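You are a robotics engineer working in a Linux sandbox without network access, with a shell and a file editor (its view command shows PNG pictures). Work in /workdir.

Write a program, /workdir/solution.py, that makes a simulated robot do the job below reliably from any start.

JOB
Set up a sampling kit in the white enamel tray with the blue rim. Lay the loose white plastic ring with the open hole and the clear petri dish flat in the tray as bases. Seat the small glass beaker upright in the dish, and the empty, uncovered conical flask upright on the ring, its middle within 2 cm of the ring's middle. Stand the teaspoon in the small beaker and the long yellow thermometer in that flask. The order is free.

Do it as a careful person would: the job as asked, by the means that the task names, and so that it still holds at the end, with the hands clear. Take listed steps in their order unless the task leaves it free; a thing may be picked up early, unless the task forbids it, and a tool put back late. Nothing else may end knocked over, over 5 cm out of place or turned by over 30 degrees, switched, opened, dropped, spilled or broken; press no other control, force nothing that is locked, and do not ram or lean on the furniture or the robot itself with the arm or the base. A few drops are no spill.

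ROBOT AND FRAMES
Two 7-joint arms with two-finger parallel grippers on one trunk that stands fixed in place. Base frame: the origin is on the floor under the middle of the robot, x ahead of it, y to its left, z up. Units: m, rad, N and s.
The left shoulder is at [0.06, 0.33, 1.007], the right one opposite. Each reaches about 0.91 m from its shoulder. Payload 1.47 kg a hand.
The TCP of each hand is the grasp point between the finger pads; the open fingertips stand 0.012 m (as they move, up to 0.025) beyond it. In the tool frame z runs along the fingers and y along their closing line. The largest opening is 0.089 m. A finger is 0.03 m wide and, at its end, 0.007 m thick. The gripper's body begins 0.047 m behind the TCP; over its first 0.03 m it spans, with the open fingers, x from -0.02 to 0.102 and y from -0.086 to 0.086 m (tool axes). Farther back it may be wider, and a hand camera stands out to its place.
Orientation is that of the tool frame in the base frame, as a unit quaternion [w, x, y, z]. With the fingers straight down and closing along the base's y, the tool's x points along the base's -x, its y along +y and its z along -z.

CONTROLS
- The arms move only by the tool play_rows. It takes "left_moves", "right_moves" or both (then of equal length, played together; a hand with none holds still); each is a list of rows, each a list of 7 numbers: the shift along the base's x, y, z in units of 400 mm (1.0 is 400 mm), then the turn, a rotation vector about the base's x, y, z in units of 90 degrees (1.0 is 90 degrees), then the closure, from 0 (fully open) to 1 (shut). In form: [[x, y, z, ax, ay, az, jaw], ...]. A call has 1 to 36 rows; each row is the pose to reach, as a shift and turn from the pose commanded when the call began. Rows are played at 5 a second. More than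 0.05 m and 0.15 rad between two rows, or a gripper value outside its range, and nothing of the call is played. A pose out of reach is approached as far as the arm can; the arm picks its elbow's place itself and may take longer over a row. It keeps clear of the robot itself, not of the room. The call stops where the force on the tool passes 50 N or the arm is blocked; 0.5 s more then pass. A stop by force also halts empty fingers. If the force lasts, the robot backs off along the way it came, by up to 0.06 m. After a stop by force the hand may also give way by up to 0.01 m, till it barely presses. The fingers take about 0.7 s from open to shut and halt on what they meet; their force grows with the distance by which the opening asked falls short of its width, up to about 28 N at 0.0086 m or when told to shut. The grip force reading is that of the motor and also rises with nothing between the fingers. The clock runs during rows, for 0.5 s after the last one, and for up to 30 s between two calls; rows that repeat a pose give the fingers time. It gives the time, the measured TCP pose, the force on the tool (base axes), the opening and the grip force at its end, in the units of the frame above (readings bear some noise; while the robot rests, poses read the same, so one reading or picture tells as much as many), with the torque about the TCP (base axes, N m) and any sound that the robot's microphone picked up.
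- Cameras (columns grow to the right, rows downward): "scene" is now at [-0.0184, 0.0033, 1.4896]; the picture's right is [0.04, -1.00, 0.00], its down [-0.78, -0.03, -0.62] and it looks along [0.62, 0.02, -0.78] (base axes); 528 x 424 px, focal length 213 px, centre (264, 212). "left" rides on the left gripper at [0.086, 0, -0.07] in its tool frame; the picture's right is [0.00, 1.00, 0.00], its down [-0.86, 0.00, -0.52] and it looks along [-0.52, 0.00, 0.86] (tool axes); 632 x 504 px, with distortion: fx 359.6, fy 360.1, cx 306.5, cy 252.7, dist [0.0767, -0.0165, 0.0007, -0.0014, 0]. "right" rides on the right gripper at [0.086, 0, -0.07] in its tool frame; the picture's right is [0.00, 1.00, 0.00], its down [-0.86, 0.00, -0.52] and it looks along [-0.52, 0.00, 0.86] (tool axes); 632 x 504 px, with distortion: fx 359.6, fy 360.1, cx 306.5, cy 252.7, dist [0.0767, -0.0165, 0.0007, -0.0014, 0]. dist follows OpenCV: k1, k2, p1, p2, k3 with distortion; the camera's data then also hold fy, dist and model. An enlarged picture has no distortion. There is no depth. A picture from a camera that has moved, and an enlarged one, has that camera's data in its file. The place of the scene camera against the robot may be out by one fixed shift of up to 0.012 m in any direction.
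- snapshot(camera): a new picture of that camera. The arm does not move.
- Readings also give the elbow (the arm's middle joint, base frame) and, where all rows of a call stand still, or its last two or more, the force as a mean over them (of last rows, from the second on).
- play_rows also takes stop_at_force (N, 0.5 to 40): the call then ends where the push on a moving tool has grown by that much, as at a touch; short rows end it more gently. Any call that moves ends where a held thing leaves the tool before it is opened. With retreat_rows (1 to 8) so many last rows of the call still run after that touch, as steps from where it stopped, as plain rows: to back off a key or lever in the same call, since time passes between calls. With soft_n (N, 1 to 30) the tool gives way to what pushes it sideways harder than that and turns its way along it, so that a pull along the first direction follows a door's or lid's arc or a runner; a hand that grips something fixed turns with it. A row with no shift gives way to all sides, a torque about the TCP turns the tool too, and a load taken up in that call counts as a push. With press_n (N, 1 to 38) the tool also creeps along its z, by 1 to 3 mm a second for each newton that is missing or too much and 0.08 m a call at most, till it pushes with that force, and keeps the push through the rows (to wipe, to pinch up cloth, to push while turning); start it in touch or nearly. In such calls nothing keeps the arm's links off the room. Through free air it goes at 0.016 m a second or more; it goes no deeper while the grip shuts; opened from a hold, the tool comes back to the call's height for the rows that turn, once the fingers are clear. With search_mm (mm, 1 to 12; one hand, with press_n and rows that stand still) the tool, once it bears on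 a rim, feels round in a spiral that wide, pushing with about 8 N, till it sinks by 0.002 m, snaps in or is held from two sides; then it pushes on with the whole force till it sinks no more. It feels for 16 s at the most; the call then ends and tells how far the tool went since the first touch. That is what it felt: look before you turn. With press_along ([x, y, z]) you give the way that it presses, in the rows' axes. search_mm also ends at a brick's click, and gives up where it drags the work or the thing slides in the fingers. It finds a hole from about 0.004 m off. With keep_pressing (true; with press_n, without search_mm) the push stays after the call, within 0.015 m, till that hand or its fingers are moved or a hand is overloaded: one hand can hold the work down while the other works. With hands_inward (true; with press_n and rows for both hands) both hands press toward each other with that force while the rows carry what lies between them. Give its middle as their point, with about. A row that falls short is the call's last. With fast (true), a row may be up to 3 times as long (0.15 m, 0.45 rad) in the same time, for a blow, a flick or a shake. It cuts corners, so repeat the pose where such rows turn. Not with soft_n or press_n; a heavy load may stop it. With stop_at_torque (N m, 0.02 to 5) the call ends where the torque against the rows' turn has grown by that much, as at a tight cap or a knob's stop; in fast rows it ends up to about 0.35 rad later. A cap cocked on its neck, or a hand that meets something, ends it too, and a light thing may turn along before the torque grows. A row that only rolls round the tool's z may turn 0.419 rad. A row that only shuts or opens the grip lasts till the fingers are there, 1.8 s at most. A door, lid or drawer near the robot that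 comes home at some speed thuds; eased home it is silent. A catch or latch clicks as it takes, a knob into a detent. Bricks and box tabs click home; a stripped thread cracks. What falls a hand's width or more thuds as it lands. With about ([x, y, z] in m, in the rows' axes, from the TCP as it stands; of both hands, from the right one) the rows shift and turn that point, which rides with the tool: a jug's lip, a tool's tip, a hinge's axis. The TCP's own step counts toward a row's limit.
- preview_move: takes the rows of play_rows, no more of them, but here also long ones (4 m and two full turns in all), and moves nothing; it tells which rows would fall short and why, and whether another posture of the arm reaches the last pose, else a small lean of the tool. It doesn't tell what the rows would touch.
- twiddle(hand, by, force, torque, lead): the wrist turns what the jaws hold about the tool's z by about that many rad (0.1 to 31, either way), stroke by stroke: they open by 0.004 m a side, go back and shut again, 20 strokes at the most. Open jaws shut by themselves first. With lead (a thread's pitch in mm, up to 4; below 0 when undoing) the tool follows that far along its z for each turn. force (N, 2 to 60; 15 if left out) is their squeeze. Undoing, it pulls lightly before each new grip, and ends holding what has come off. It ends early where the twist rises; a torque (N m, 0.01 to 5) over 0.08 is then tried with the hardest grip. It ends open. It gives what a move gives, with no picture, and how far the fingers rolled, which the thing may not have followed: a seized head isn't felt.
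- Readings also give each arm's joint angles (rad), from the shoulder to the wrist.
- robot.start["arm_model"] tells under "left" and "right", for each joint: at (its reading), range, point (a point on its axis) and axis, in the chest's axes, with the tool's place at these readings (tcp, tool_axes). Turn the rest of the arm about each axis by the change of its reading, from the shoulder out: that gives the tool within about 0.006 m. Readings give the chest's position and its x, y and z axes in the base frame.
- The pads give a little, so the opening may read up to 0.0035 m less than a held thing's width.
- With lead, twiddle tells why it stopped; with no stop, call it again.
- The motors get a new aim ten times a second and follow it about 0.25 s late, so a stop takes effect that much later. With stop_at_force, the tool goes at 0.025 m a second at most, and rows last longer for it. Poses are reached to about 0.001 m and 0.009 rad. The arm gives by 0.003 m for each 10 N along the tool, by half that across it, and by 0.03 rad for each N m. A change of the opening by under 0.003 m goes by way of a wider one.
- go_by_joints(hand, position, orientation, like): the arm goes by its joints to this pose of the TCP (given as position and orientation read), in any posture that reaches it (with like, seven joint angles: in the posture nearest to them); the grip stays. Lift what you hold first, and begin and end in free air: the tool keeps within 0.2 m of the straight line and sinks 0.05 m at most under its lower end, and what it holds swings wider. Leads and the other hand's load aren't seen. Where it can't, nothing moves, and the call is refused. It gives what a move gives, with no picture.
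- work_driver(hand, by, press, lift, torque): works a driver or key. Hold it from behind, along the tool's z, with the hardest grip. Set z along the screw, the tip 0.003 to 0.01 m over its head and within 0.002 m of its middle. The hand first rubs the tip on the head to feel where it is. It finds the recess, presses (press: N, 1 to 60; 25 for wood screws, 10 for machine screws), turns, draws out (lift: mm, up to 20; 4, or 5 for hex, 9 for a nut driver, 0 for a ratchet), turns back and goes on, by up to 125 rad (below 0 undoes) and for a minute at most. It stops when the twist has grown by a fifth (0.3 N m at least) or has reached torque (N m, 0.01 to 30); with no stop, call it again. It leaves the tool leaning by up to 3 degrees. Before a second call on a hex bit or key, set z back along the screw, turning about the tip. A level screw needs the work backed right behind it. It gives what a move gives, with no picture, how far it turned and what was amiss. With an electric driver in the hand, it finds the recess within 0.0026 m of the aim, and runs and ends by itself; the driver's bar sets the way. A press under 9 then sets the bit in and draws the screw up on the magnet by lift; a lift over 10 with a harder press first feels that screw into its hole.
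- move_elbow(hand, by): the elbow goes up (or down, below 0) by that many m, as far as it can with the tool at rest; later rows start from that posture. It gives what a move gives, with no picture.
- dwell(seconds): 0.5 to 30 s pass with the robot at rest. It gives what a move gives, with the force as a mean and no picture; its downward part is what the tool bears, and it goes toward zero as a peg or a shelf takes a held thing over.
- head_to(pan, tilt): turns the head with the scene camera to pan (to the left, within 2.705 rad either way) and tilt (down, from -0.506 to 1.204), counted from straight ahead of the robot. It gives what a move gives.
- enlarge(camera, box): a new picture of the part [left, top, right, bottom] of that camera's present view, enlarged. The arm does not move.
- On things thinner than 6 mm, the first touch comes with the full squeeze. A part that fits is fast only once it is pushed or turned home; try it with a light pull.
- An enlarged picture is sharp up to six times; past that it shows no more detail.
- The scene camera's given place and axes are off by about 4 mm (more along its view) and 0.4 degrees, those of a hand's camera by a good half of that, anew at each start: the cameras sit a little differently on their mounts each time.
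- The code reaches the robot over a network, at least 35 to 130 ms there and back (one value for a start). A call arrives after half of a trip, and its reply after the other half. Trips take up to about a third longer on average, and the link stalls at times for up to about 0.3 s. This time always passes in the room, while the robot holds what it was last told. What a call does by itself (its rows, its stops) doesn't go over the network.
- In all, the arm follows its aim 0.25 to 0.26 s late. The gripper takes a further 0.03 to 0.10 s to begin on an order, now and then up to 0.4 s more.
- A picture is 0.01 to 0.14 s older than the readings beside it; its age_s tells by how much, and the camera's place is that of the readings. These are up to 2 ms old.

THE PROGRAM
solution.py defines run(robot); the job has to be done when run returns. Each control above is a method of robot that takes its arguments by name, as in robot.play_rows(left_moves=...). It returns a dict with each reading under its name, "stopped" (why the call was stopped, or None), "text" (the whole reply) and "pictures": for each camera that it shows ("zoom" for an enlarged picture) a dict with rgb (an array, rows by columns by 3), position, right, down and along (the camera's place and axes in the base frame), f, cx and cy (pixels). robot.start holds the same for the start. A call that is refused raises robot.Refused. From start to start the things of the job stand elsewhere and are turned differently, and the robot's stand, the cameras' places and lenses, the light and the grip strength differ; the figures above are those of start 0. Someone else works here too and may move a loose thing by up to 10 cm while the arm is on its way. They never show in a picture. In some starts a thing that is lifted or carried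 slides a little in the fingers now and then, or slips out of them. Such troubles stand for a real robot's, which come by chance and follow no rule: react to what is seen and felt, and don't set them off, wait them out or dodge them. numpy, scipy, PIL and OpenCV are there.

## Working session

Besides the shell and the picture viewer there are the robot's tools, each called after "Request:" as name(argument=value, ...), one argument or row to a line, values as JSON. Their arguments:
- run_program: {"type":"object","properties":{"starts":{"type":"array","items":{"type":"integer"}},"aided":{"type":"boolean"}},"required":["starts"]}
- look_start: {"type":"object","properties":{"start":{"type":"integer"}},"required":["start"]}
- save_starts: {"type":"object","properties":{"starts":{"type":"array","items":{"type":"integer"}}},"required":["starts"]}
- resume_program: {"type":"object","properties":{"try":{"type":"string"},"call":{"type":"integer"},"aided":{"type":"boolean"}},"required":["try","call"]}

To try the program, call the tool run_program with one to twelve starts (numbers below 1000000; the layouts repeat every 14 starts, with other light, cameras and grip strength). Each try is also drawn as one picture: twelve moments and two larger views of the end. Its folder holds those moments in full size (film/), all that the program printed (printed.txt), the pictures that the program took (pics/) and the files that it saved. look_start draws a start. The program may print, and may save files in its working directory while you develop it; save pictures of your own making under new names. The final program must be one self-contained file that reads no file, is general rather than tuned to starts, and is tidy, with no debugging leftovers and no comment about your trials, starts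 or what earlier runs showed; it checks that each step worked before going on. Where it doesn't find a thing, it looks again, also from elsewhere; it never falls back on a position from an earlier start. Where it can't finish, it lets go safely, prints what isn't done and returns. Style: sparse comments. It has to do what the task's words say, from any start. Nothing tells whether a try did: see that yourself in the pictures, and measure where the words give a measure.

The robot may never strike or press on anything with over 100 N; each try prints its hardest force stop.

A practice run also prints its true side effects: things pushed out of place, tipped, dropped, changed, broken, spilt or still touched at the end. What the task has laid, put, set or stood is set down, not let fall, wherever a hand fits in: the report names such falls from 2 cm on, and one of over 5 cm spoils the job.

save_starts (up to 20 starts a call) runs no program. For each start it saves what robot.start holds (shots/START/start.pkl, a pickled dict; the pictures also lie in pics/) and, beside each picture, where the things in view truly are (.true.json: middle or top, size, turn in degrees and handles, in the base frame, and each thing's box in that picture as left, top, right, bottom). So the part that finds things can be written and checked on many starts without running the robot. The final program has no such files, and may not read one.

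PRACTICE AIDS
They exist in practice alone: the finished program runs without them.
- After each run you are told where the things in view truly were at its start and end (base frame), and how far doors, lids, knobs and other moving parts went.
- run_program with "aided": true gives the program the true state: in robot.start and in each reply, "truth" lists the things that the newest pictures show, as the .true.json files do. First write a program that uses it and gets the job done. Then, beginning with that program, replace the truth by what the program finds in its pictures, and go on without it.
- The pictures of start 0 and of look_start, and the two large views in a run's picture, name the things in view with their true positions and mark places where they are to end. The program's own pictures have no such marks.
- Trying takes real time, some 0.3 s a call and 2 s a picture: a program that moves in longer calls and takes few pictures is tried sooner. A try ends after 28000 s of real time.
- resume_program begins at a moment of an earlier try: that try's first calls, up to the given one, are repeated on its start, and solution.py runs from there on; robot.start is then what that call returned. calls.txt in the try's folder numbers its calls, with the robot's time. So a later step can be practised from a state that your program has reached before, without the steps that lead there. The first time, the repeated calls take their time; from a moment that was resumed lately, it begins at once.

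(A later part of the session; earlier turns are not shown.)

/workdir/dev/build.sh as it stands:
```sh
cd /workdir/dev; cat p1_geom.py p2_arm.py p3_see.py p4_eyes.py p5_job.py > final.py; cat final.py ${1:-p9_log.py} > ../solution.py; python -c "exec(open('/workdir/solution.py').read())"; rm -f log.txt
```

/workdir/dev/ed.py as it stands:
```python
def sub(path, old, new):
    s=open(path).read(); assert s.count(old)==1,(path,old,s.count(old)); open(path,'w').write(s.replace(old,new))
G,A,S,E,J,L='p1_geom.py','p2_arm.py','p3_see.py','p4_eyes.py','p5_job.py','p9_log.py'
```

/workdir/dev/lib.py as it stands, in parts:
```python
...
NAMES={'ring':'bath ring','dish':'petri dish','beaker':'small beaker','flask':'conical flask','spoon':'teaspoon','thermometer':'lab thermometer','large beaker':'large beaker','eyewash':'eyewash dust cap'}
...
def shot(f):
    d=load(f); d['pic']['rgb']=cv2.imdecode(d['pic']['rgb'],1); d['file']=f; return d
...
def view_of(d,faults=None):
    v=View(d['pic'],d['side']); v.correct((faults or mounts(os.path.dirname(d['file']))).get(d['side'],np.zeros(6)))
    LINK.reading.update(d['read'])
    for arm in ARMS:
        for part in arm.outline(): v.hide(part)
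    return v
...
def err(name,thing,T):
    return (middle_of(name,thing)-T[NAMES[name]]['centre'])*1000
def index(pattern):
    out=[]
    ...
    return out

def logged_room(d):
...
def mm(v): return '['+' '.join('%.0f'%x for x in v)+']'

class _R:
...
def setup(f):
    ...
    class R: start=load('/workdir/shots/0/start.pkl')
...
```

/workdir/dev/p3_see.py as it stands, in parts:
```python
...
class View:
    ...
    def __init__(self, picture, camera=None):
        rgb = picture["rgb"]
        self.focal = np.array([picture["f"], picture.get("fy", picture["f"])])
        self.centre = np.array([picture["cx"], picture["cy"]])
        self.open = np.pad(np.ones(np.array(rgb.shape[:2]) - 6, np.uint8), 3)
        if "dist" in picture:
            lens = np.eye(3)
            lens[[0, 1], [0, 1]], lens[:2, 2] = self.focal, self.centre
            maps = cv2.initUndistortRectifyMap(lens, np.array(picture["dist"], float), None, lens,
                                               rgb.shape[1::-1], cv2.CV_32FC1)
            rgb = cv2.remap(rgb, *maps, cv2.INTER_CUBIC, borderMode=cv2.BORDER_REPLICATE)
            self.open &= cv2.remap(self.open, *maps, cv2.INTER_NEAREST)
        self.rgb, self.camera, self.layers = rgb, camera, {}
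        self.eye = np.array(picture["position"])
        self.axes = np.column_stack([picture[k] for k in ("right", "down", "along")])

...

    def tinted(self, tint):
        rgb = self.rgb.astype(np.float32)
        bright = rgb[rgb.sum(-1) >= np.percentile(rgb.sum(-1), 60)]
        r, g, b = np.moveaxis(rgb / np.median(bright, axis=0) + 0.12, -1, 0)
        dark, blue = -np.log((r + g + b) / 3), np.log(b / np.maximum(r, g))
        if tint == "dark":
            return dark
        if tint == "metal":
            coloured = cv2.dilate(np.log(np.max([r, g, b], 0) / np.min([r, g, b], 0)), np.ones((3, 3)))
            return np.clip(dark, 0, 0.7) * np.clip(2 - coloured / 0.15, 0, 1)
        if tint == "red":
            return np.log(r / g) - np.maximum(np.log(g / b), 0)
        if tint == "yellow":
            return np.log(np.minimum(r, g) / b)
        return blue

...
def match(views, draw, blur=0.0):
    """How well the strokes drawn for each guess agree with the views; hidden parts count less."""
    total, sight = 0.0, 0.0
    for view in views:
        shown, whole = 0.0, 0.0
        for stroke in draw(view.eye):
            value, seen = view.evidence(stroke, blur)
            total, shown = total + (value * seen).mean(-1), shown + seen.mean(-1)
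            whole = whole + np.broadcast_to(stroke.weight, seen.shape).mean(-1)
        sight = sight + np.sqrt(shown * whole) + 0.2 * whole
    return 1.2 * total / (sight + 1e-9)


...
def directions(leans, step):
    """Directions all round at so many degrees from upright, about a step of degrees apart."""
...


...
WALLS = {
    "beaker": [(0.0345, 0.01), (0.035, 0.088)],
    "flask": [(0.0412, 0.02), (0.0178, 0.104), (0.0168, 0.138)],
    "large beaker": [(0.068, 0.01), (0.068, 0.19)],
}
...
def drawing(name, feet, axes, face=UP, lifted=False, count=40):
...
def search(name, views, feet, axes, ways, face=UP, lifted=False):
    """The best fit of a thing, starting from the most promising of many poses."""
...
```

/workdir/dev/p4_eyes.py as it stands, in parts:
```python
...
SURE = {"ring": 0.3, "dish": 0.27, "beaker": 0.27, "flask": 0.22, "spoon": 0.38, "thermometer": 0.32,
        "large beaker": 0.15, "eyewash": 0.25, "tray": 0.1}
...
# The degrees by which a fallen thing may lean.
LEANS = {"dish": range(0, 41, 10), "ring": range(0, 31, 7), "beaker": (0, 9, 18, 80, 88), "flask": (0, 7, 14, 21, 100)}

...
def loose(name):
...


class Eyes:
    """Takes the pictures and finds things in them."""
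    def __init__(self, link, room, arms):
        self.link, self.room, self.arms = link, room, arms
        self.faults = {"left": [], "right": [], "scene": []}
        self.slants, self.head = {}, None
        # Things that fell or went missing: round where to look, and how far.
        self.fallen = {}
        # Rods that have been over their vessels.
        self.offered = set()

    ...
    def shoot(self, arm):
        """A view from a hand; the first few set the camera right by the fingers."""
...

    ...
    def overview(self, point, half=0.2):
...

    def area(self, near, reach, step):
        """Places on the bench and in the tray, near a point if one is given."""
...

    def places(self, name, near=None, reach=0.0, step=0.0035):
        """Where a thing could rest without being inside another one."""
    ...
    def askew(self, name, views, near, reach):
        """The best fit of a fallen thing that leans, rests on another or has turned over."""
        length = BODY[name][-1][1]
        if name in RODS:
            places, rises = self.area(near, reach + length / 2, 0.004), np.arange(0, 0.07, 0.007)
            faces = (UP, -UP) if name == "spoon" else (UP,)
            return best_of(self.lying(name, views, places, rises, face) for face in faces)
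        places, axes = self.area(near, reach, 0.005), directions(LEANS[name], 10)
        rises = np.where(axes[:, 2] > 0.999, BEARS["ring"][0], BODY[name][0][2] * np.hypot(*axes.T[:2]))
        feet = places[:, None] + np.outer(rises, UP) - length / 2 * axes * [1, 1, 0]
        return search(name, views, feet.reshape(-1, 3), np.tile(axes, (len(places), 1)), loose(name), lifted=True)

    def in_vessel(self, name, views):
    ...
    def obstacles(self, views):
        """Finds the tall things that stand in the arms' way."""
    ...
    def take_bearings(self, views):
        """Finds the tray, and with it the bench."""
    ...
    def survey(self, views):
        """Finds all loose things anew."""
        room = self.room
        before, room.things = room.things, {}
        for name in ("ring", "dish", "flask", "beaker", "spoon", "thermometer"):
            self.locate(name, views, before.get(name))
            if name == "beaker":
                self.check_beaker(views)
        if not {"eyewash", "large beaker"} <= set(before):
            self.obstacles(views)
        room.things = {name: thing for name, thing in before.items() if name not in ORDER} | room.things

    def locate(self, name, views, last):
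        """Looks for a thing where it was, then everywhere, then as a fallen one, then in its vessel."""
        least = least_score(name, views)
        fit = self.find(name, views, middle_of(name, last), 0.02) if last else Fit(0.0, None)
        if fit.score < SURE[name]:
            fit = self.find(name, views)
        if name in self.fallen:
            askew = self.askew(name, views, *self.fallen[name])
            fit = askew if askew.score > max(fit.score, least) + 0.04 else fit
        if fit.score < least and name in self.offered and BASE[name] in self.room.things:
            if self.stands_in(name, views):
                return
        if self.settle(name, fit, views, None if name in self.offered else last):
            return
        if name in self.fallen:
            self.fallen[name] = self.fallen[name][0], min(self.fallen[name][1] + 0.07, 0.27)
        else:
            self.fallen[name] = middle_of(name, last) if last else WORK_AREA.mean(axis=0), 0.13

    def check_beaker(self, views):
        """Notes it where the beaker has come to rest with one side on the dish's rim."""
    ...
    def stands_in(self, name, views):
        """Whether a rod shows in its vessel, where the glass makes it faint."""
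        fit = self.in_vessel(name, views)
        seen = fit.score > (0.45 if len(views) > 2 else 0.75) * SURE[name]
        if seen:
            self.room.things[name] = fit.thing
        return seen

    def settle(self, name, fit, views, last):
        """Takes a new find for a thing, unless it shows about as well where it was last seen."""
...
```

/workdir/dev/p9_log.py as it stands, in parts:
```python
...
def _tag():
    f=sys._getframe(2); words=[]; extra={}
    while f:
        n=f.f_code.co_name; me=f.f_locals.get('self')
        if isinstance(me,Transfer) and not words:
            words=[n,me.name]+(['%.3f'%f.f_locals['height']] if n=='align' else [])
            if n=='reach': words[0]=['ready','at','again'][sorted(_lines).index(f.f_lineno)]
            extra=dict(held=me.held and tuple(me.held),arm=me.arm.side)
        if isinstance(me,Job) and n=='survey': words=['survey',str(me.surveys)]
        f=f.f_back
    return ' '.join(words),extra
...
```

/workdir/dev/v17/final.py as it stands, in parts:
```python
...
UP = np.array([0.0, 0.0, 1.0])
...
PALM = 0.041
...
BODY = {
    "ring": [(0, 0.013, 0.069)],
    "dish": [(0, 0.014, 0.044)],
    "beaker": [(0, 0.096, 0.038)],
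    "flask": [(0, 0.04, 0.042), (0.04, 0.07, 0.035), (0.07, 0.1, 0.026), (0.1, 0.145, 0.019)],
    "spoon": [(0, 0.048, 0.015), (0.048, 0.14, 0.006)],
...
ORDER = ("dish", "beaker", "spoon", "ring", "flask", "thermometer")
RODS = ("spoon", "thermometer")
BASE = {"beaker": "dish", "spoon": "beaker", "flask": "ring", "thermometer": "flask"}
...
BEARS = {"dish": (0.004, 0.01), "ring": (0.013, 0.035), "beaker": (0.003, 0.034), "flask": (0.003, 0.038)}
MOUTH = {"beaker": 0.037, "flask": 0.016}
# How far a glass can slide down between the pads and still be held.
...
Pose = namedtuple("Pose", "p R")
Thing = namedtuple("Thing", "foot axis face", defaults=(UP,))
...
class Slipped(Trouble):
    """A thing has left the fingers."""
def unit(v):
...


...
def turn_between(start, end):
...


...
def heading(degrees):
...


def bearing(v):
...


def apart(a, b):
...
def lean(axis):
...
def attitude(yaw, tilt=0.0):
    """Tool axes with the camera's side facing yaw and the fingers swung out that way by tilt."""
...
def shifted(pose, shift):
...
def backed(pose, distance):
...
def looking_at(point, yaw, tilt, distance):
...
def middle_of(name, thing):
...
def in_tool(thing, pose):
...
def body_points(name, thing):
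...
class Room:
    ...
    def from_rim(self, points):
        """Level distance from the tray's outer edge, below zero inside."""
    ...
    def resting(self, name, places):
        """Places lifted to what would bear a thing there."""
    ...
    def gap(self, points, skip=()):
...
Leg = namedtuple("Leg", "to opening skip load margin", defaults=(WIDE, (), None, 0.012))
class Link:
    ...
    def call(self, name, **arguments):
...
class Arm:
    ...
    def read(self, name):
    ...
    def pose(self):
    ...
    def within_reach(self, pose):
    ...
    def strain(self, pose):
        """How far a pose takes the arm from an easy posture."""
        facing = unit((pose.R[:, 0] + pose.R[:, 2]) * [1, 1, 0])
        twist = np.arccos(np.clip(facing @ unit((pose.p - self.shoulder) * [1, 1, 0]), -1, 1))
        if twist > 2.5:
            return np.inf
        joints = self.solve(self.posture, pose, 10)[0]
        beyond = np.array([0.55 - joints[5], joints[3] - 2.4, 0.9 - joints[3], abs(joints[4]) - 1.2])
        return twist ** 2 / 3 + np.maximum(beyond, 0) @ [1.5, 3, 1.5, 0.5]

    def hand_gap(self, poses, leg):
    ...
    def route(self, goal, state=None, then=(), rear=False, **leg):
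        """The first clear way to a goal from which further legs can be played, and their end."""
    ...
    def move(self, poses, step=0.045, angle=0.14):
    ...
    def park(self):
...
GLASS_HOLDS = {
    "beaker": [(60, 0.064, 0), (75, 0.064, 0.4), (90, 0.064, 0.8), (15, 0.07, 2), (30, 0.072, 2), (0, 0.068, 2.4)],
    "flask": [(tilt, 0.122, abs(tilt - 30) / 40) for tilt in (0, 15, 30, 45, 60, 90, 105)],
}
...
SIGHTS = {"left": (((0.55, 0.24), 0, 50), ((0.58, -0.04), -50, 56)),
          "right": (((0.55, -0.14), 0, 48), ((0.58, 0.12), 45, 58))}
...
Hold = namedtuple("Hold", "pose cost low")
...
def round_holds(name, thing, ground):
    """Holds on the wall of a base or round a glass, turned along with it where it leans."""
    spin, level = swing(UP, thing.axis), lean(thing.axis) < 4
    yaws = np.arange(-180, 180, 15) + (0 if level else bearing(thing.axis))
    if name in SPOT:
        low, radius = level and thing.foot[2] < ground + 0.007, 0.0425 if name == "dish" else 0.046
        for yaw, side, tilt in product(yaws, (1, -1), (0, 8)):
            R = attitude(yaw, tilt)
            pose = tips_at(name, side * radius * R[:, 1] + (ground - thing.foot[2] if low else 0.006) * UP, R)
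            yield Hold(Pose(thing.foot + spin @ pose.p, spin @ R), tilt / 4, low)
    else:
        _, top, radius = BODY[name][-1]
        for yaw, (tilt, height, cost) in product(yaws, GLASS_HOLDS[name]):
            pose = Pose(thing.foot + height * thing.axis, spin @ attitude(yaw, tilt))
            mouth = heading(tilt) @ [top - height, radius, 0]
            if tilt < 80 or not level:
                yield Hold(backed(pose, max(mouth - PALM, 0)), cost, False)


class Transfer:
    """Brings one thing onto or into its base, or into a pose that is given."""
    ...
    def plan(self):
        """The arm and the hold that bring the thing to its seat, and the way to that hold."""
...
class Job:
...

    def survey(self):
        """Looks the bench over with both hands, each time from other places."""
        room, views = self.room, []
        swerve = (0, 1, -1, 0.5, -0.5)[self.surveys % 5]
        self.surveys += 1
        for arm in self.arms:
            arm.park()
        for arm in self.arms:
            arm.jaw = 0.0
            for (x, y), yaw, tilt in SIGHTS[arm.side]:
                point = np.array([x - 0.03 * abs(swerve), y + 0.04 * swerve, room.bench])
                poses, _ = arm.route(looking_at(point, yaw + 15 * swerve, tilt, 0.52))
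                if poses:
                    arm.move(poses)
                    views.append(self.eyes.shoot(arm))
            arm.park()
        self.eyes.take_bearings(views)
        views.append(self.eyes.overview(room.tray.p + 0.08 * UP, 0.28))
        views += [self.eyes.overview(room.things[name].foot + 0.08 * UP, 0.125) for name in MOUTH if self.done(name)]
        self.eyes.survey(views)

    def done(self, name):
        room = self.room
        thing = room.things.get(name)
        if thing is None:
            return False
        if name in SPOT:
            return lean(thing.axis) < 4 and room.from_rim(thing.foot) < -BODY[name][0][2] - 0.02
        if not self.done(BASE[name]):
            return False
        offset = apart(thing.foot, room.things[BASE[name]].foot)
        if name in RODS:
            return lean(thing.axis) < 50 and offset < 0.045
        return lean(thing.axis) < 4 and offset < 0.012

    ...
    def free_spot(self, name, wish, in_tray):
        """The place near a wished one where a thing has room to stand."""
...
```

```bash
cd /workdir/dev; export OMP_NUM_THREADS=1; cat t42.py; cat > t60.py <<'E'
from lib import *
# planning coverage for toppled glass
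def homed(job):
    for a in job.arms:
        x,y,z,w=Rotation.from_matrix(a.home.R).as_quat()
        a.link.reading.update({a.side+'_position':a.home.p,a.side+'_orientation':[w,x,y,z],a.side+'_joint angles':a.posture}); a.aim=a.home
name=sys.argv[1]; rng=np.random.default_rng(int(sys.argv[2])); res=[]
runs=sorted(glob.glob('/workdir/runs/021*'))
for k in range(int(sys.argv[3])):
    run=os.path.basename(runs[k%len(runs)]); f=[f for f,t in index(run) if t=='ready '+name][0]
    job,d=setup(f[len('/workdir/runs/'):-4]); homed(job); room=job.room
    a,b=room.things[name].foot,room.things[BASE[name]].foot; L=BODY[name][-1][1]
    radii,hs=np.transpose(WALLS[name]); H=np.linspace(0.01,L,10); R=np.interp(H,hs,radii)
    while True:
        p=room.resting(None,a+rng.uniform(0,1)*(b-a)+rng.normal(0,0.05,3)); yaw=rng.uniform(-180,180); ok=False
        if p[0]<0.35: continue
        for t in np.radians(np.arange(100 if name=='flask' else 88,60,-2)):
            ax=np.sin(t)*heading(yaw)+np.cos(t)*UP; th=Thing(p-L/2*ax*[1,1,0]+UP*(BODY[name][0][2]*np.sin(t)+(0.003 if name=='flask' else -0.003)),ax)
            g=room.gap(th.foot+H[:,None]*ax,(name,))-R
            if g.min()>-0.004: ok=True; break
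        if ok: break
    room.things[name]=th; t0=time.process_time(); kind='direct'
    out=Transfer(job.eyes,name).plan()
    if not out:
        kind='relay'; out=Transfer(job.eyes,name,job.free_spot(name,np.array([0.5,0,0.85]),False)).plan()
    res.append(kind if out else 'none')
    o=''
    if out:
        h=in_tool(th,out[1].pose); o='%s tilt %.0f down %.0f height %.3f'%(out[0].side,np.degrees(np.arctan2(h.axis[0],-h.axis[2])),180-lean(out[1].pose.R[:,2]),-h.foot@h.axis)
    print(run[-2:],middle_of(name,th).round(2),'rim %.2f'%room.from_rim(p),'yaw %.0f lean %.0f'%(yaw,lean(ax)),res[-1],o,'%.1fs'%(time.process_time()-t0),flush=True)
print({k:res.count(k) for k in set(res)})
E
(python t60.py flask 0 30 > o1.txt &  python t60.py beaker 0 30 >o2.txt; wait); cat o1.txt o2.txt
```

```text
from lib import *
def homed(job):
    for a in job.arms:
        a.link.reading[a.side+'_joint angles']=a.posture; a.link.reading[a.side+'_position']=a.home.p
        x,y,z,w=Rotation.from_matrix(a.home.R).as_quat(); a.link.reading[a.side+'_orientation']=[w,x,y,z]; a.aim=a.pose
if __name__=='__main__':
  name=sys.argv[1]
  for run in sys.argv[2:]:
    f=[f for f,t in index(run) if t=='ready '+name][0]
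    job,d=setup(f[len('/workdir/runs/'):-4]); homed(job); t0=time.time()
    tr=Transfer(job.eyes,name); p=tr.plan()
    print(run,mm(job.room.things[name].foot*1000),mm(tr.seat*1000),p and f"{p[0].side} yaw {bearing(p[1].pose.R[:,0]):.0f} tilt {180-lean(p[1].pose.R[:,2]):.0f} n {len(p[2])} drop yaw {tr.drop[1]} n {len(tr.drop[0])} strain {p[0].strain(p[1].pose):.1f} {p[0].strain(tr.drop[0][-1]):.1f}",'%.1fs'%(time.time()-t0),flush=True)
53 [ 0.47 -0.04  0.9 ] rim 0.05 yaw 83 lean 86 none  0.9s
54 [ 0.61 -0.09  0.88] rim 0.15 yaw -28 lean 100 none  0.2s
55 [ 0.61 -0.09  0.88] rim 0.13 yaw 54 lean 100 direct right tilt 105 down 5 height 0.122 0.5s
56 [ 0.59 -0.07  0.88] rim 0.13 yaw -51 lean 100 direct right tilt 105 down 5 height 0.122 0.5s
57 [ 0.7  -0.13  0.88] rim 0.24 yaw -161 lean 100 none  1.0s
58 [ 0.6  -0.1   0.88] rim 0.10 yaw 84 lean 100 direct right tilt 105 down 5 height 0.122 0.6s
59 [0.62 0.03 0.9 ] rim 0.07 yaw 93 lean 86 direct left tilt 60 down 30 height 0.122 0.8s
60 [ 0.55 -0.12  0.88] rim 0.08 yaw -156 lean 100 direct right tilt 90 down 10 height 0.122 1.4s
61 [ 0.63 -0.14  0.88] rim 0.16 yaw 31 lean 100 none  0.3s
62 [0.49 0.01 0.88] rim 0.11 yaw -31 lean 100 direct left tilt 105 down 5 height 0.122 0.6s
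63 [0.6  0.   0.91] rim 0.01 yaw 148 lean 78 direct right tilt 30 down 48 height 0.122 1.3s
64 [ 0.69 -0.13  0.88] rim 0.22 yaw -176 lean 100 none  1.0s
53 [ 0.61 -0.08  0.88] rim 0.10 yaw 73 lean 100 none  0.6s
54 [ 0.71 -0.05  0.88] rim 0.14 yaw -56 lean 100 none  0.2s
55 [ 0.66 -0.1   0.88] rim 0.14 yaw -120 lean 100 direct right tilt 105 down 5 height 0.122 0.7s
56 [ 0.55 -0.08  0.88] rim 0.14 yaw 26 lean 100 direct right tilt 105 down 5 height 0.122 0.5s
57 [ 0.69 -0.15  0.88] rim 0.26 yaw -65 lean 100 none  0.3s
58 [ 0.65 -0.19  0.88] rim 0.20 yaw 37 lean 100 none  0.3s
59 [0.56 0.18 0.9 ] rim -0.08 yaw -157 lean 92 none  1.2s
60 [ 0.45 -0.15  0.88] rim 0.11 yaw 108 lean 100 direct right tilt 90 down 10 height 0.122 1.1s
61 [ 0.66 -0.01  0.9 ] rim 0.03 yaw 96 lean 84 none  0.7s
62 [0.4  0.08 0.88] rim 0.04 yaw -9 lean 100 none  0.6s
63 [ 0.6  -0.14  0.88] rim 0.15 yaw 156 lean 100 direct right tilt 105 down 5 height 0.122 0.9s
64 [0.47 0.12 0.89] rim -0.05 yaw -166 lean 96 none  1.4s
53 [ 0.66 -0.18  0.88] rim 0.21 yaw 144 lean 100 direct right tilt 90 down 10 height 0.122 1.3s
54 [ 0.64 -0.15  0.88] rim 0.21 yaw 63 lean 100 none  0.4s
55 [ 0.59 -0.04  0.88] rim 0.08 yaw 4 lean 100 direct left tilt 105 down 5 height 0.122 0.5s
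56 [ 0.67 -0.16  0.88] rim 0.22 yaw 20 lean 100 none  0.2s
57 [ 0.7  -0.14  0.88] rim 0.26 yaw 78 lean 100 none  0.4s
58 [ 0.65 -0.07  0.88] rim 0.08 yaw 32 lean 100 none  0.2s
{'direct': 13, 'none': 17}
53 [0.43 0.16 0.89] rim -0.11 yaw 113 lean 88 direct right tilt 60 down 31 height 0.068 0.8s
54 [0.54 0.37 0.9 ] rim -0.10 yaw 157 lean 82 direct left tilt 60 down 26 height 0.068 0.7s
55 [ 0.41 -0.13  0.88] rim 0.18 yaw -28 lean 88 direct left tilt 75 down 13 height 0.065 0.7s
56 [ 0.51 -0.22  0.88] rim 0.28 yaw 42 lean 88 direct right tilt 60 down 28 height 0.068 0.5s
57 [0.55 0.21 0.89] rim -0.09 yaw -39 lean 84 direct left tilt 60 down 24 height 0.068 0.7s
58 [0.55 0.35 0.9 ] rim -0.05 yaw 120 lean 66 direct left tilt 60 down 15 height 0.068 0.8s
59 [ 0.45 -0.13  0.89] rim 0.22 yaw -161 lean 88 direct left tilt 60 down 31 height 0.068 0.9s
60 [0.5  0.17 0.89] rim -0.12 yaw -142 lean 88 direct left tilt 60 down 28 height 0.068 1.0s
61 [0.52 0.17 0.89] rim -0.13 yaw -0 lean 88 direct left tilt 75 down 13 height 0.065 0.6s
62 [0.56 0.3  0.89] rim -0.08 yaw -31 lean 84 direct left tilt 75 down 45 height 0.065 1.4s
63 [0.42 0.21 0.89] rim -0.06 yaw 82 lean 88 direct left tilt 75 down 32 height 0.065 0.6s
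64 [ 0.51 -0.07  0.89] rim 0.13 yaw 31 lean 88 direct left tilt 75 down 13 height 0.065 0.7s
53 [0.5  0.13 0.89] rim -0.11 yaw 148 lean 84 direct right tilt 60 down 24 height 0.068 1.0s
54 [ 0.54 -0.24  0.89] rim 0.30 yaw -176 lean 88 direct left tilt 75 down 20 height 0.065 1.0s
55 [0.51 0.25 0.89] rim -0.10 yaw -43 lean 88 direct left tilt 60 down 28 height 0.068 0.7s
56 [ 0.48 -0.13  0.88] rim 0.19 yaw 37 lean 88 direct right tilt 60 down 28 height 0.068 0.7s
57 [0.55 0.38 0.89] rim -0.14 yaw -157 lean 84 direct left tilt 60 down 28 height 0.068 0.8s
58 [0.55 0.17 0.89] rim -0.09 yaw -10 lean 84 direct left tilt 75 down 9 height 0.065 0.5s
59 [0.4  0.01 0.89] rim 0.10 yaw 108 lean 88 direct right tilt 60 down 28 height 0.068 0.8s
60 [ 0.48 -0.21  0.89] rim 0.18 yaw 178 lean 88 relay right tilt 60 down 28 height 0.068 3.6s
61 [0.42 0.22 0.9 ] rim -0.06 yaw -149 lean 68 direct left tilt 60 down 8 height 0.068 1.1s
62 [0.5  0.3  0.89] rim -0.14 yaw 107 lean 88 direct left tilt 60 down 31 height 0.068 0.7s
63 [ 0.63 -0.13  0.89] rim 0.14 yaw -139 lean 88 direct left tilt 75 down 20 height 0.065 0.8s
64 [0.53 0.01 0.89] rim 0.06 yaw 156 lean 86 direct right tilt 75 down 32 height 0.065 0.7s
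53 [0.39 0.19 0.9 ] rim -0.07 yaw -166 lean 70 direct left tilt 75 down 5 height 0.065 1.2s
54 [0.53 0.25 0.89] rim -0.12 yaw 113 lean 88 direct left tilt 60 down 31 height 0.068 0.7s
55 [ 0.5  -0.16  0.88] rim 0.21 yaw 144 lean 88 direct right tilt 60 down 31 height 0.068 0.8s
56 [ 0.43 -0.2   0.88] rim 0.26 yaw 63 lean 88 direct right tilt 60 down 28 height 0.068 0.8s
57 [0.4  0.02 0.89] rim 0.10 yaw 4 lean 86 direct left tilt 60 down 30 height 0.068 0.8s
58 [ 0.52 -0.23  0.89] rim 0.23 yaw 20 lean 88 none  1.1s
{'direct': 28, 'relay': 1, 'none': 1}
```

```bash
cd /workdir/dev; export OMP_NUM_THREADS=1; cat >> t60.py <<'E'
E
python - <<'E'
s=open('/workdir/dev/t60.py').read()
s=s.replace("    o=''\n","""    o=''
    if not out:
        tr=Transfer(job.eyes,name); c=[0,0,0,0,0]; best=-1
        for hold,arm in product(round_holds(name,th,0.85),job.arms):
            leg=Leg(hold.pose,tr.opening,(name,),None,0.002); gap=arm.hand_gap([backed(hold.pose,d) for d in(0,0.02,0.05)],leg)
            c[0]+=gap>0.002
            if arm.within_reach(hold.pose):
                c[1]+=1; best=max(best,gap)
                if gap>0.002:
                    c[2]+=1
                    if arm.strain(hold.pose)<99: c[3]+=1
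                    poses,state=arm.route(backed(hold.pose,0.09),then=[leg,leg._replace(to=shifted(hold.pose,tr.lift),opening=tr.width)],opening=tr.opening)
                    c[4]+=poses is not None
        o='clear %d reach %d both %d nottwisted %d routed %d'%tuple(c)+' best gap %.3f'%best
""")
open('/workdir/dev/t60.py','w').write(s)
E
python t60.py flask 0 30 | grep none
```

```text
53 [ 0.47 -0.04  0.9 ] rim 0.05 yaw 83 lean 86 none clear 0 reach 218 both 0 nottwisted 0 routed 0 best gap -0.001 1.3s
54 [ 0.61 -0.09  0.88] rim 0.15 yaw -28 lean 100 none clear 0 reach 52 both 0 nottwisted 0 routed 0 best gap -0.005 0.7s
57 [ 0.7  -0.13  0.88] rim 0.24 yaw -161 lean 100 none clear 4 reach 235 both 2 nottwisted 0 routed 0 best gap 0.003 1.4s
61 [ 0.63 -0.14  0.88] rim 0.16 yaw 31 lean 100 none clear 2 reach 60 both 1 nottwisted 1 routed 0 best gap 0.003 0.8s
64 [ 0.69 -0.13  0.88] rim 0.22 yaw -176 lean 100 none clear 0 reach 251 both 0 nottwisted 0 routed 0 best gap 0.001 1.4s
53 [ 0.61 -0.08  0.88] rim 0.10 yaw 73 lean 100 none clear 0 reach 141 both 0 nottwisted 0 routed 0 best gap -0.014 1.0s
54 [ 0.71 -0.05  0.88] rim 0.14 yaw -56 lean 100 none clear 0 reach 46 both 0 nottwisted 0 routed 0 best gap -0.014 0.6s
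57 [ 0.69 -0.15  0.88] rim 0.26 yaw -65 lean 100 none clear 4 reach 53 both 2 nottwisted 2 routed 0 best gap 0.003 0.7s
58 [ 0.65 -0.19  0.88] rim 0.20 yaw 37 lean 100 none clear 0 reach 52 both 0 nottwisted 0 routed 0 best gap -0.008 0.7s
59 [0.56 0.18 0.9 ] rim -0.08 yaw -157 lean 92 none clear 0 reach 296 both 0 nottwisted 0 routed 0 best gap 0.001 1.5s
61 [ 0.66 -0.01  0.9 ] rim 0.03 yaw 96 lean 84 none clear 0 reach 165 both 0 nottwisted 0 routed 0 best gap -0.008 1.1s
62 [0.4  0.08 0.88] rim 0.04 yaw -9 lean 100 none clear 0 reach 154 both 0 nottwisted 0 routed 0 best gap -0.001 1.0s
64 [0.47 0.12 0.89] rim -0.05 yaw -166 lean 96 none clear 0 reach 315 both 0 nottwisted 0 routed 0 best gap -0.006 1.6s
54 [ 0.64 -0.15  0.88] rim 0.21 yaw 63 lean 100 none clear 0 reach 89 both 0 nottwisted 0 routed 0 best gap -0.003 0.8s
56 [ 0.67 -0.16  0.88] rim 0.22 yaw 20 lean 100 none clear 0 reach 39 both 0 nottwisted 0 routed 0 best gap -0.014 0.6s
57 [ 0.7  -0.14  0.88] rim 0.26 yaw 78 lean 100 none clear 0 reach 87 both 0 nottwisted 0 routed 0 best gap -0.007 0.8s
58 [ 0.65 -0.07  0.88] rim 0.08 yaw 32 lean 100 none clear 0 reach 46 both 0 nottwisted 0 routed 0 best gap -0.017 0.7s
{'direct': 13, 'none': 17}
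```

```bash
cd /workdir/dev; export OMP_NUM_THREADS=1; cat > e8.py <<'E'
from ed import *
sub(J,'''        for yaw, (tilt, height, cost) in product(yaws, GLASS_HOLDS[name]):
            pose = Pose(thing.foot + height * thing.axis, spin @ attitude(yaw, tilt))
            mouth = heading(tilt) @ [top - height, radius, 0]
            if tilt < 80 or not level:
                yield Hold(backed(pose, max(mouth - PALM, 0)), cost, False)
''','''        shifts = [(0, 0)] if lean(thing.axis) < 45 else product((0, 0.01, -0.01), (0.006, 0.013))
        for yaw, (tilt, height, cost), (higher, back) in product(yaws, GLASS_HOLDS[name], shifts):
            pose = Pose(thing.foot + (height + higher) * thing.axis, spin @ attitude(yaw, tilt))
            mouth = heading(tilt) @ [top - height - higher, radius, 0]
            if tilt < 80 or not level:
                yield Hold(backed(pose, max(mouth - PALM, back)), cost + 100 * (abs(higher) + back), False)
''')
sub(J,'for tilt in (0, 15, 30, 45, 60, 90, 105)]','for tilt in range(0, 121, 15)]')
sub(J,'if tilt < 80 or not level:','if tilt < 80 or not level:')
E
python e8.py; (python t60.py flask 0 30 > o1.txt &  python t60.py flask 1 30 >o2.txt; wait); cat o1.txt; grep -E "none|relay" o2.txt
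```

```text
53 [ 0.47 -0.04  0.9 ] rim 0.05 yaw 83 lean 86 direct right tilt 90 down 4 height 0.122 4.6s
54 [ 0.61 -0.09  0.88] rim 0.15 yaw -28 lean 100 none clear 24 reach 620 both 22 nottwisted 22 routed 8 best gap 0.008 10.4s
55 [ 0.61 -0.09  0.88] rim 0.13 yaw 54 lean 100 direct right tilt 105 down 5 height 0.120 2.8s
56 [ 0.59 -0.07  0.88] rim 0.13 yaw -51 lean 100 direct right tilt 90 down 10 height 0.122 2.9s
57 [ 0.7  -0.13  0.88] rim 0.24 yaw -161 lean 100 relay left tilt 90 down 18 height 0.122 12.6s
58 [ 0.6  -0.1   0.88] rim 0.10 yaw 84 lean 100 direct right tilt 105 down 5 height 0.120 3.9s
59 [0.62 0.03 0.9 ] rim 0.07 yaw 93 lean 86 direct left tilt 45 down 43 height 0.116 5.0s
60 [ 0.55 -0.12  0.88] rim 0.08 yaw -156 lean 100 direct left tilt 90 down 18 height 0.122 10.5s
61 [ 0.63 -0.14  0.88] rim 0.16 yaw 31 lean 100 none clear 36 reach 617 both 22 nottwisted 22 routed 15 best gap 0.015 14.1s
62 [0.49 0.01 0.88] rim 0.11 yaw -31 lean 100 direct left tilt 90 down 10 height 0.122 3.7s
63 [0.6  0.   0.91] rim 0.01 yaw 148 lean 78 direct right tilt 30 down 49 height 0.127 9.1s
64 [ 0.69 -0.13  0.88] rim 0.22 yaw -176 lean 100 none clear 10 reach 1704 both 9 nottwisted 4 routed 4 best gap 0.006 18.1s
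53 [ 0.61 -0.08  0.88] rim 0.10 yaw 73 lean 100 none clear 2 reach 1129 both 2 nottwisted 2 routed 2 best gap 0.004 12.7s
54 [ 0.71 -0.05  0.88] rim 0.14 yaw -56 lean 100 none clear 0 reach 467 both 0 nottwisted 0 routed 0 best gap -0.004 8.8s
55 [ 0.66 -0.1   0.88] rim 0.14 yaw -120 lean 100 direct left tilt 105 down 15 height 0.119 4.7s
56 [ 0.55 -0.08  0.88] rim 0.14 yaw 26 lean 100 direct right tilt 90 down 10 height 0.122 3.9s
57 [ 0.69 -0.15  0.88] rim 0.26 yaw -65 lean 100 direct right tilt 105 down 15 height 0.119 2.2s
58 [ 0.65 -0.19  0.88] rim 0.20 yaw 37 lean 100 none clear 0 reach 584 both 0 nottwisted 0 routed 0 best gap -0.001 8.3s
59 [0.56 0.18 0.9 ] rim -0.08 yaw -157 lean 92 direct left tilt 75 down 23 height 0.125 9.9s
60 [ 0.45 -0.15  0.88] rim 0.11 yaw 108 lean 100 direct right tilt 75 down 25 height 0.125 8.8s
61 [ 0.66 -0.01  0.9 ] rim 0.03 yaw 96 lean 84 none clear 0 reach 1246 both 0 nottwisted 0 routed 0 best gap -0.003 12.2s
62 [0.4  0.08 0.88] rim 0.04 yaw -9 lean 100 direct left tilt 105 down 15 height 0.119 6.4s
63 [ 0.6  -0.14  0.88] rim 0.15 yaw 156 lean 100 direct right tilt 75 down 25 height 0.125 9.1s
64 [0.47 0.12 0.89] rim -0.05 yaw -166 lean 96 none clear 0 reach 2313 both 0 nottwisted 0 routed 0 best gap -0.001 23.0s
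53 [ 0.66 -0.18  0.88] rim 0.21 yaw 144 lean 100 direct right tilt 75 down 25 height 0.125 9.3s
54 [ 0.64 -0.15  0.88] rim 0.21 yaw 63 lean 100 direct right tilt 105 down 15 height 0.119 5.0s
55 [ 0.59 -0.04  0.88] rim 0.08 yaw 4 lean 100 direct left tilt 105 down 5 height 0.120 4.3s
56 [ 0.67 -0.16  0.88] rim 0.22 yaw 20 lean 100 none clear 0 reach 471 both 0 nottwisted 0 routed 0 best gap -0.002 10.8s
57 [ 0.7  -0.14  0.88] rim 0.26 yaw 78 lean 100 direct right tilt 90 down 18 height 0.122 4.3s
58 [ 0.65 -0.07  0.88] rim 0.08 yaw 32 lean 100 none clear 0 reach 548 both 0 nottwisted 0 routed 0 best gap -0.006 10.2s
{'direct': 19, 'none': 10, 'relay': 1}
54 [ 0.67 -0.02  0.88] rim 0.10 yaw 41 lean 100 none clear 0 reach 526 both 0 nottwisted 0 routed 0 best gap -0.006 5.9s
64 [ 0.62 -0.06  0.88] rim 0.13 yaw -92 lean 100 none clear 22 reach 1229 both 22 nottwisted 22 routed 12 best gap 0.015 21.8s
54 [ 0.64 -0.12  0.88] rim 0.19 yaw -16 lean 100 none clear 0 reach 449 both 0 nottwisted 0 routed 0 best gap -0.001 7.9s
55 [ 0.68 -0.05  0.88] rim 0.10 yaw -19 lean 100 none clear 2 reach 369 both 2 nottwisted 2 routed 0 best gap 0.002 7.4s
58 [ 0.58 -0.12  0.88] rim 0.13 yaw 2 lean 100 none clear 18 reach 672 both 18 nottwisted 18 routed 14 best gap 0.015 19.2s
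53 [ 0.6  -0.18  0.88] rim 0.20 yaw -123 lean 100 none clear 6 reach 1414 both 5 nottwisted 5 routed 5 best gap 0.007 21.0s
58 [ 0.63 -0.19  0.88] rim 0.20 yaw -41 lean 100 none clear 30 reach 454 both 15 nottwisted 15 routed 8 best gap 0.015 17.6s
{'direct': 23, 'none': 7}<string>:67: RuntimeWarning: invalid value encountered in divide
```

```bash
cd /workdir/dev; export OMP_NUM_THREADS=1; cat > e8.py <<'E'
from ed import *
sub(J,'for tilt in range(0, 121, 15)]','for tilt in range(0, 106, 15)]')
sub(A,'''        facing = unit((pose.R[:, 0] + pose.R[:, 2]) * [1, 1, 0])
''','''        facing = heading(bearing(pose.R[:, 0] + pose.R[:, 2]))
''')
sub(E,'''LEANS = {"dish": range(0, 41, 10), "ring": range(0, 31, 7), "beaker": (0, 9, 18, 80, 88), "flask": (0, 7, 14, 21, 100)}''',
'''LEANS = {"dish": range(0, 41, 10), "ring": range(0, 31, 7), "beaker": range(0, 118, 9), "flask": range(0, 118, 9)}''')
sub(E,'''        places, axes = self.area(near, reach, 0.005), directions(LEANS[name], 10)
        rises = np.where(axes[:, 2] > 0.999, BEARS["ring"][0], BODY[name][0][2] * np.hypot(*axes.T[:2]))
        feet = places[:, None] + np.outer(rises, UP) - length / 2 * axes * [1, 1, 0]
        return search(name, views, feet.reshape(-1, 3), np.tile(axes, (len(places), 1)), loose(name), lifted=True)
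''','''        places, feet, axes = self.area(near, reach, 0.005), [], []
        for axis in directions(LEANS[name], 9):
            sunk = body_points(name, Thing(np.zeros(3), axis))[:, 2].min() if lean(axis) else -BEARS["ring"][0]
            tried = places - sunk * UP - length / 2 * axis * [1, 1, 0]
            feet.append(tried[self.could_rest(name, tried, axis)] if name in MOUTH else tried)
            axes += [axis] * len(feet[-1])
        return search(name, views, np.vstack(feet), np.array(axes), loose(name), lifted=True)

    def could_rest(self, name, feet, axis):
        """At which feet a glass is inside nothing and, if it has toppled, borne at both ends."""
        radii, heights = np.transpose(WALLS[name])
        steps = np.linspace(0.01, BODY[name][-1][1], 6)[2 * (lean(axis) < 60):]
        gaps = np.array([self.room.gap(feet + h * axis, (name,)) - np.interp(h, heights, radii) for h in steps])
        borne = np.maximum(gaps[:3].min(axis=0), gaps[3:].min(axis=0)) < 0.012
        return (gaps.min(axis=0) > -0.008) & (borne | (lean(axis) < 25))
''')
sub(E,'''        before, room.things = room.things, {}
        for name in ("ring", "dish", "flask", "beaker", "spoon", "thermometer"):
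            self.locate(name, views, before.get(name))
            if name == "beaker":
                self.check_beaker(views)
        if not {"eyewash", "large beaker"} <= set(before):
            self.obstacles(views)
        room.things = {name: thing for name, thing in before.items() if name not in ORDER} | room.things
''','''        before = {name: room.things.pop(name, None) for name in ORDER}
        for name in ("ring", "dish", *sorted(MOUTH, key=self.fallen.__contains__), *RODS):
            self.locate(name, views, before[name])
            if name == "beaker":
                self.check_beaker(views)
        if not {"eyewash", "large beaker"} <= set(room.things):
            self.obstacles(views)
''')
sub(G,'MOUTH = {"beaker": 0.037, "flask": 0.016}','MOUTH = {"flask": 0.016, "beaker": 0.037}')
E
python e8.py; cat > t61.py <<'E'
from lib import *
import itertools
name=sys.argv[1]; reach=float(sys.argv[2])
for run in sys.argv[3:]:
  for run in sorted(glob.glob('/workdir/runs/'+run)):
    run=os.path.basename(run); idx=[(f,t) for f,t in index(run) if t.startswith('survey')]
    groups=[(tag,[f for f,_ in g]) for tag,g in itertools.groupby(idx,key=lambda x:x[1])]
    for tag,fs in groups[1:3]:
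        ds=[shot(f) for f in fs]; T=ds[-1]['truth']; t=T[NAMES[name]]
        if t['tilt']<4: continue
        vs=[view_of(d) for d in ds]; room=logged_room(ds[-1]); room.things.pop(name,None); eyes=Eyes(None,room,[]); t0=time.process_time()
        f=eyes.askew(name,vs,np.array(t['centre'])+[0.03,-0.02,0],reach)
        print(run[-2:],tag,t['centre'],t['tilt'],'%.2f'%f.score,mm(err(name,f.thing,T)),'lean %.0f'%lean(f.thing.axis),' '.join('%.2f'%match([v],drawing(name,f.thing.foot[None],f.thing.axis[None],lifted=True))[0] for v in vs),'%.0fs'%(time.process_time()-t0),flush=True)
E
(python t61.py flask 0.13 021_start64 > o1.txt &  python t61.py flask 0.27 021_start64 >o2.txt; wait); cat o1.txt o2.txt
```

```text
64 survey 2 [0.565, 0.049, 0.903] 80 0.21 [-3 94 -7] lean 116 0.17 0.31 0.23 0.25 0.12 0.00 28s
64 survey 3 [0.565, 0.049, 0.903] 80 0.25 [1 -10 -1] lean 79 0.39 0.22 0.35 0.23 0.09 0.00 32s
64 survey 2 [0.565, 0.049, 0.903] 80 0.32 [268 245 -11] lean 121 0.27 0.28 0.28 0.57 0.22 0.00 102s
64 survey 3 [0.565, 0.049, 0.903] 80 0.24 [-205 64 37] lean 9 0.34 0.34 0.00 0.30 0.12 0.00 72s
```

```bash
cd /workdir/dev; export OMP_NUM_THREADS=1; cat > e8.py <<'E'
from ed import *
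sub(S,'''        self.rgb, self.camera, self.layers = rgb, camera, {}
''','''        self.rgb, self.camera, self.layers, self.sign = rgb, camera, {}, 1
''')
sub(S,'''    def tinted(self, tint):''','''    def opposed(self):
        """A copy in which whatever shows counts against a fit."""
        view = copy(self)
        view.sign = -1
        return view

    def tinted(self, tint):''')
sub(S,'''            total, shown = total + (value * seen).mean(-1), shown + seen.mean(-1)
''','''            total, shown = total + view.sign * (value * seen).mean(-1), shown + seen.mean(-1)
''')
sub(S,'''        sight = sight + np.sqrt(shown * whole) + 0.2 * whole
''','''        sight = sight + (view.sign > 0) * (np.sqrt(shown * whole) + 0.2 * whole)
''')
s=open('t61.py').read()
s=s.replace("        f=eyes.askew(name,vs,","        old=[shot(f) for f in groups[0][1]]; old=[view_of(d).opposed() for d in [d for d in old if d['side']!='scene']+old[-1:]]; vs=vs[:5]+old\n        f=eyes.askew(name,vs,")
open('t61.py','w').write(s)
E
python e8.py; (python t61.py flask 0.13 021_start64 > o1.txt &  python t61.py flask 0.27 021_start64 >o2.txt; wait); cat o1.txt o2.txt
```

```text
64 survey 2 [0.565, 0.049, 0.903] 80 0.35 [0 -10 0] lean 79 0.37 0.23 0.36 0.26 0.08 321047427.37 419132845.82 172044892.52 277457172.79 170078498.59 33s
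64 survey 3 [0.565, 0.049, 0.903] 80 0.35 [1 -10 -1] lean 79 0.39 0.21 0.35 0.23 0.09 333168829.75 430527814.57 194892076.78 263081224.98 155133801.92 35s
64 survey 2 [0.565, 0.049, 0.903] 80 0.35 [0 -10 0] lean 79 0.37 0.23 0.36 0.26 0.08 321047427.37 419132845.82 172044892.52 277457172.79 170078498.59 117s
64 survey 3 [0.565, 0.049, 0.903] 80 0.35 [1 -10 -1] lean 79 0.39 0.21 0.35 0.23 0.09 333168829.75 430527814.57 194892076.78 263081224.98 155133801.92 127s
```

```bash
cd /workdir/dev; export OMP_NUM_THREADS=1; cat > e8.py <<'E'
from ed import *
sub(E,'''        self.slants, self.head = {}, None
''','''        self.slants, self.head = {}, None
        # For each thing, the views in which it was first found.
        self.first = {}
''')
sub(E,'''        """The best fit of a fallen thing that leans, rests on another or has turned over."""
        length = BODY[name][-1][1]
''','''        """The best fit of a fallen thing that leans or has turned over, at a place where it did not show at first."""
        length, views = BODY[name][-1][1], views + [view.opposed() for view in self.first.get(name, [])]
''')
sub(E,'''        if self.settle(name, fit, views, None if name in self.offered else last):
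            return
''','''        if self.settle(name, fit, views, None if name in self.offered else last):
            self.first.setdefault(name, views)
            return
''')
sub(E,'''        seen = fit.score > (0.45 if len(views) > 2 else 0.75) * SURE[name]
        if seen:
            self.room.things[name] = fit.thing
''','''        seen = fit.score > 0.75 * SURE[name]
        if seen:
            self.room.things[name] = fit.thing
            self.fallen.pop(name, None)
''')
sub(S,'''        view.sign = -1
''','''        view.sign, view.layers = -1, {}
''')
s=open(J).read()
a=s.index('    def survey(self):'); b=s.index('    def done(self, name):')
s=s[:a]+'''    def view_from(self, arm, pose):
        """The view from a hand at a pose, or none where there is no way there."""
        poses, _ = arm.route(pose)
        if poses is None:
            return []
        arm.move(poses)
        return [self.eyes.shoot(arm)]

    def survey(self):
        """Looks the bench over with both hands, each time from other places."""
        room, eyes, views = self.room, self.eyes, []
        swerve = (0, 1, -1, 0.5, -0.5)[self.surveys % 5]
        self.surveys += 1
        for arm in self.arms:
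            arm.park()
        for arm in self.arms:
            arm.jaw = 0.0
            for (x, y), yaw, tilt in SIGHTS[arm.side]:
                point = np.array([x - 0.03 * abs(swerve), y + 0.04 * swerve, room.bench])
                views += self.view_from(arm, looking_at(point, yaw + 15 * swerve, tilt, 0.52))
            arm.park()
        eyes.take_bearings(views)
        views.append(eyes.overview(room.tray.p + 0.08 * UP, 0.28))
        views += [eyes.overview(room.things[name].foot + 0.08 * UP, 0.125) for name in MOUTH if self.done(name)]
        views += [eyes.overview(room.resting(None, place) + 0.03 * UP) for place, _ in eyes.fallen.values()]
        eyes.survey(views)
        for name in RODS:
            if name in eyes.offered and name not in room.things and BASE[name] in room.things:
                self.look_into(name)

    def look_into(self, name):
        """Looks for a rod in its vessel from near by, from one side after another."""
        length = BODY[name][-1][1]
        point = self.room.things[BASE[name]].foot + length / 2 * UP
        for arm in sorted(self.arms, key=lambda arm: apart(arm.shoulder, point)):
            for yaw in bearing(point - arm.shoulder) - arm.outward * np.array([60, 0, -60]):
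                if name not in self.room.things:
                    views = self.view_from(arm, looking_at(point, yaw, 75, 0.16 + length))
                    if views:
                        self.eyes.stands_in(name, views + [self.eyes.overview(point)])
            arm.park()

'''+s[b:]
open(J,'w').write(s)
sub(J,'''        offset = apart(thing.foot, room.things[BASE[name]].foot)
        if name in RODS:
            return lean(thing.axis) < 50 and offset < 0.045
''','''        offset = apart(middle_of(name, thing), room.things[BASE[name]].foot)
        if name in RODS:
            return lean(thing.axis) < 50 and offset < 0.035
''')
sub(L,'''        if isinstance(me,Job) and n=='survey': words=['survey',str(me.surveys)]
''','''        if isinstance(me,Job) and n=='look_into': words=['into',f.f_locals['name'],'%.0f'%f.f_locals['yaw']]
        if isinstance(me,Job) and n=='survey' and not words: words=['survey',str(me.surveys)]
''')
open('p9_drop.py','w').write('''

DROPS={'beaker','flask'}; SKIP=('spoon','thermometer')
_put=Transfer.put
def _dropping(self):
    if self.name not in DROPS: return _put(self)
    DROPS.discard(self.name); arm=self.arm
    rng=np.random.default_rng(int(arm.link.reading['time_s']*1000)+COUNT[0])
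    rows=arm.rows(self.drop[0],0.03,0.1); k=int(rng.uniform(0.1,0.85)*len(rows)); rows=rows[max(0,k-32):k+3] if k<32 else rows[:35]
    moves=[[*((p.p-arm.aim.p)/0.4).tolist(),*(turn_between(arm.aim.R,p.R)/(np.pi/2)).tolist(),arm.jaw if i<len(rows)-4 else 0.0] for i,p in enumerate(rows)]
    arm.link.call('play_rows',**{arm.side+'_moves':moves}); arm.aim=arm.pose; arm.jaw=0.0
    raise Slipped('forced drop of '+self.name)
Transfer.put=_dropping
_ji=Job.__init__
def _job(self,link):
    _ji(self,link)
    for n in SKIP: self.tries[n]=10
Job.__init__=_job
''')
E
python e8.py; cat p9_log.py p9_drop.py > p9_x.py; sh build.sh p9_x.py
```

```text
(no output)
```

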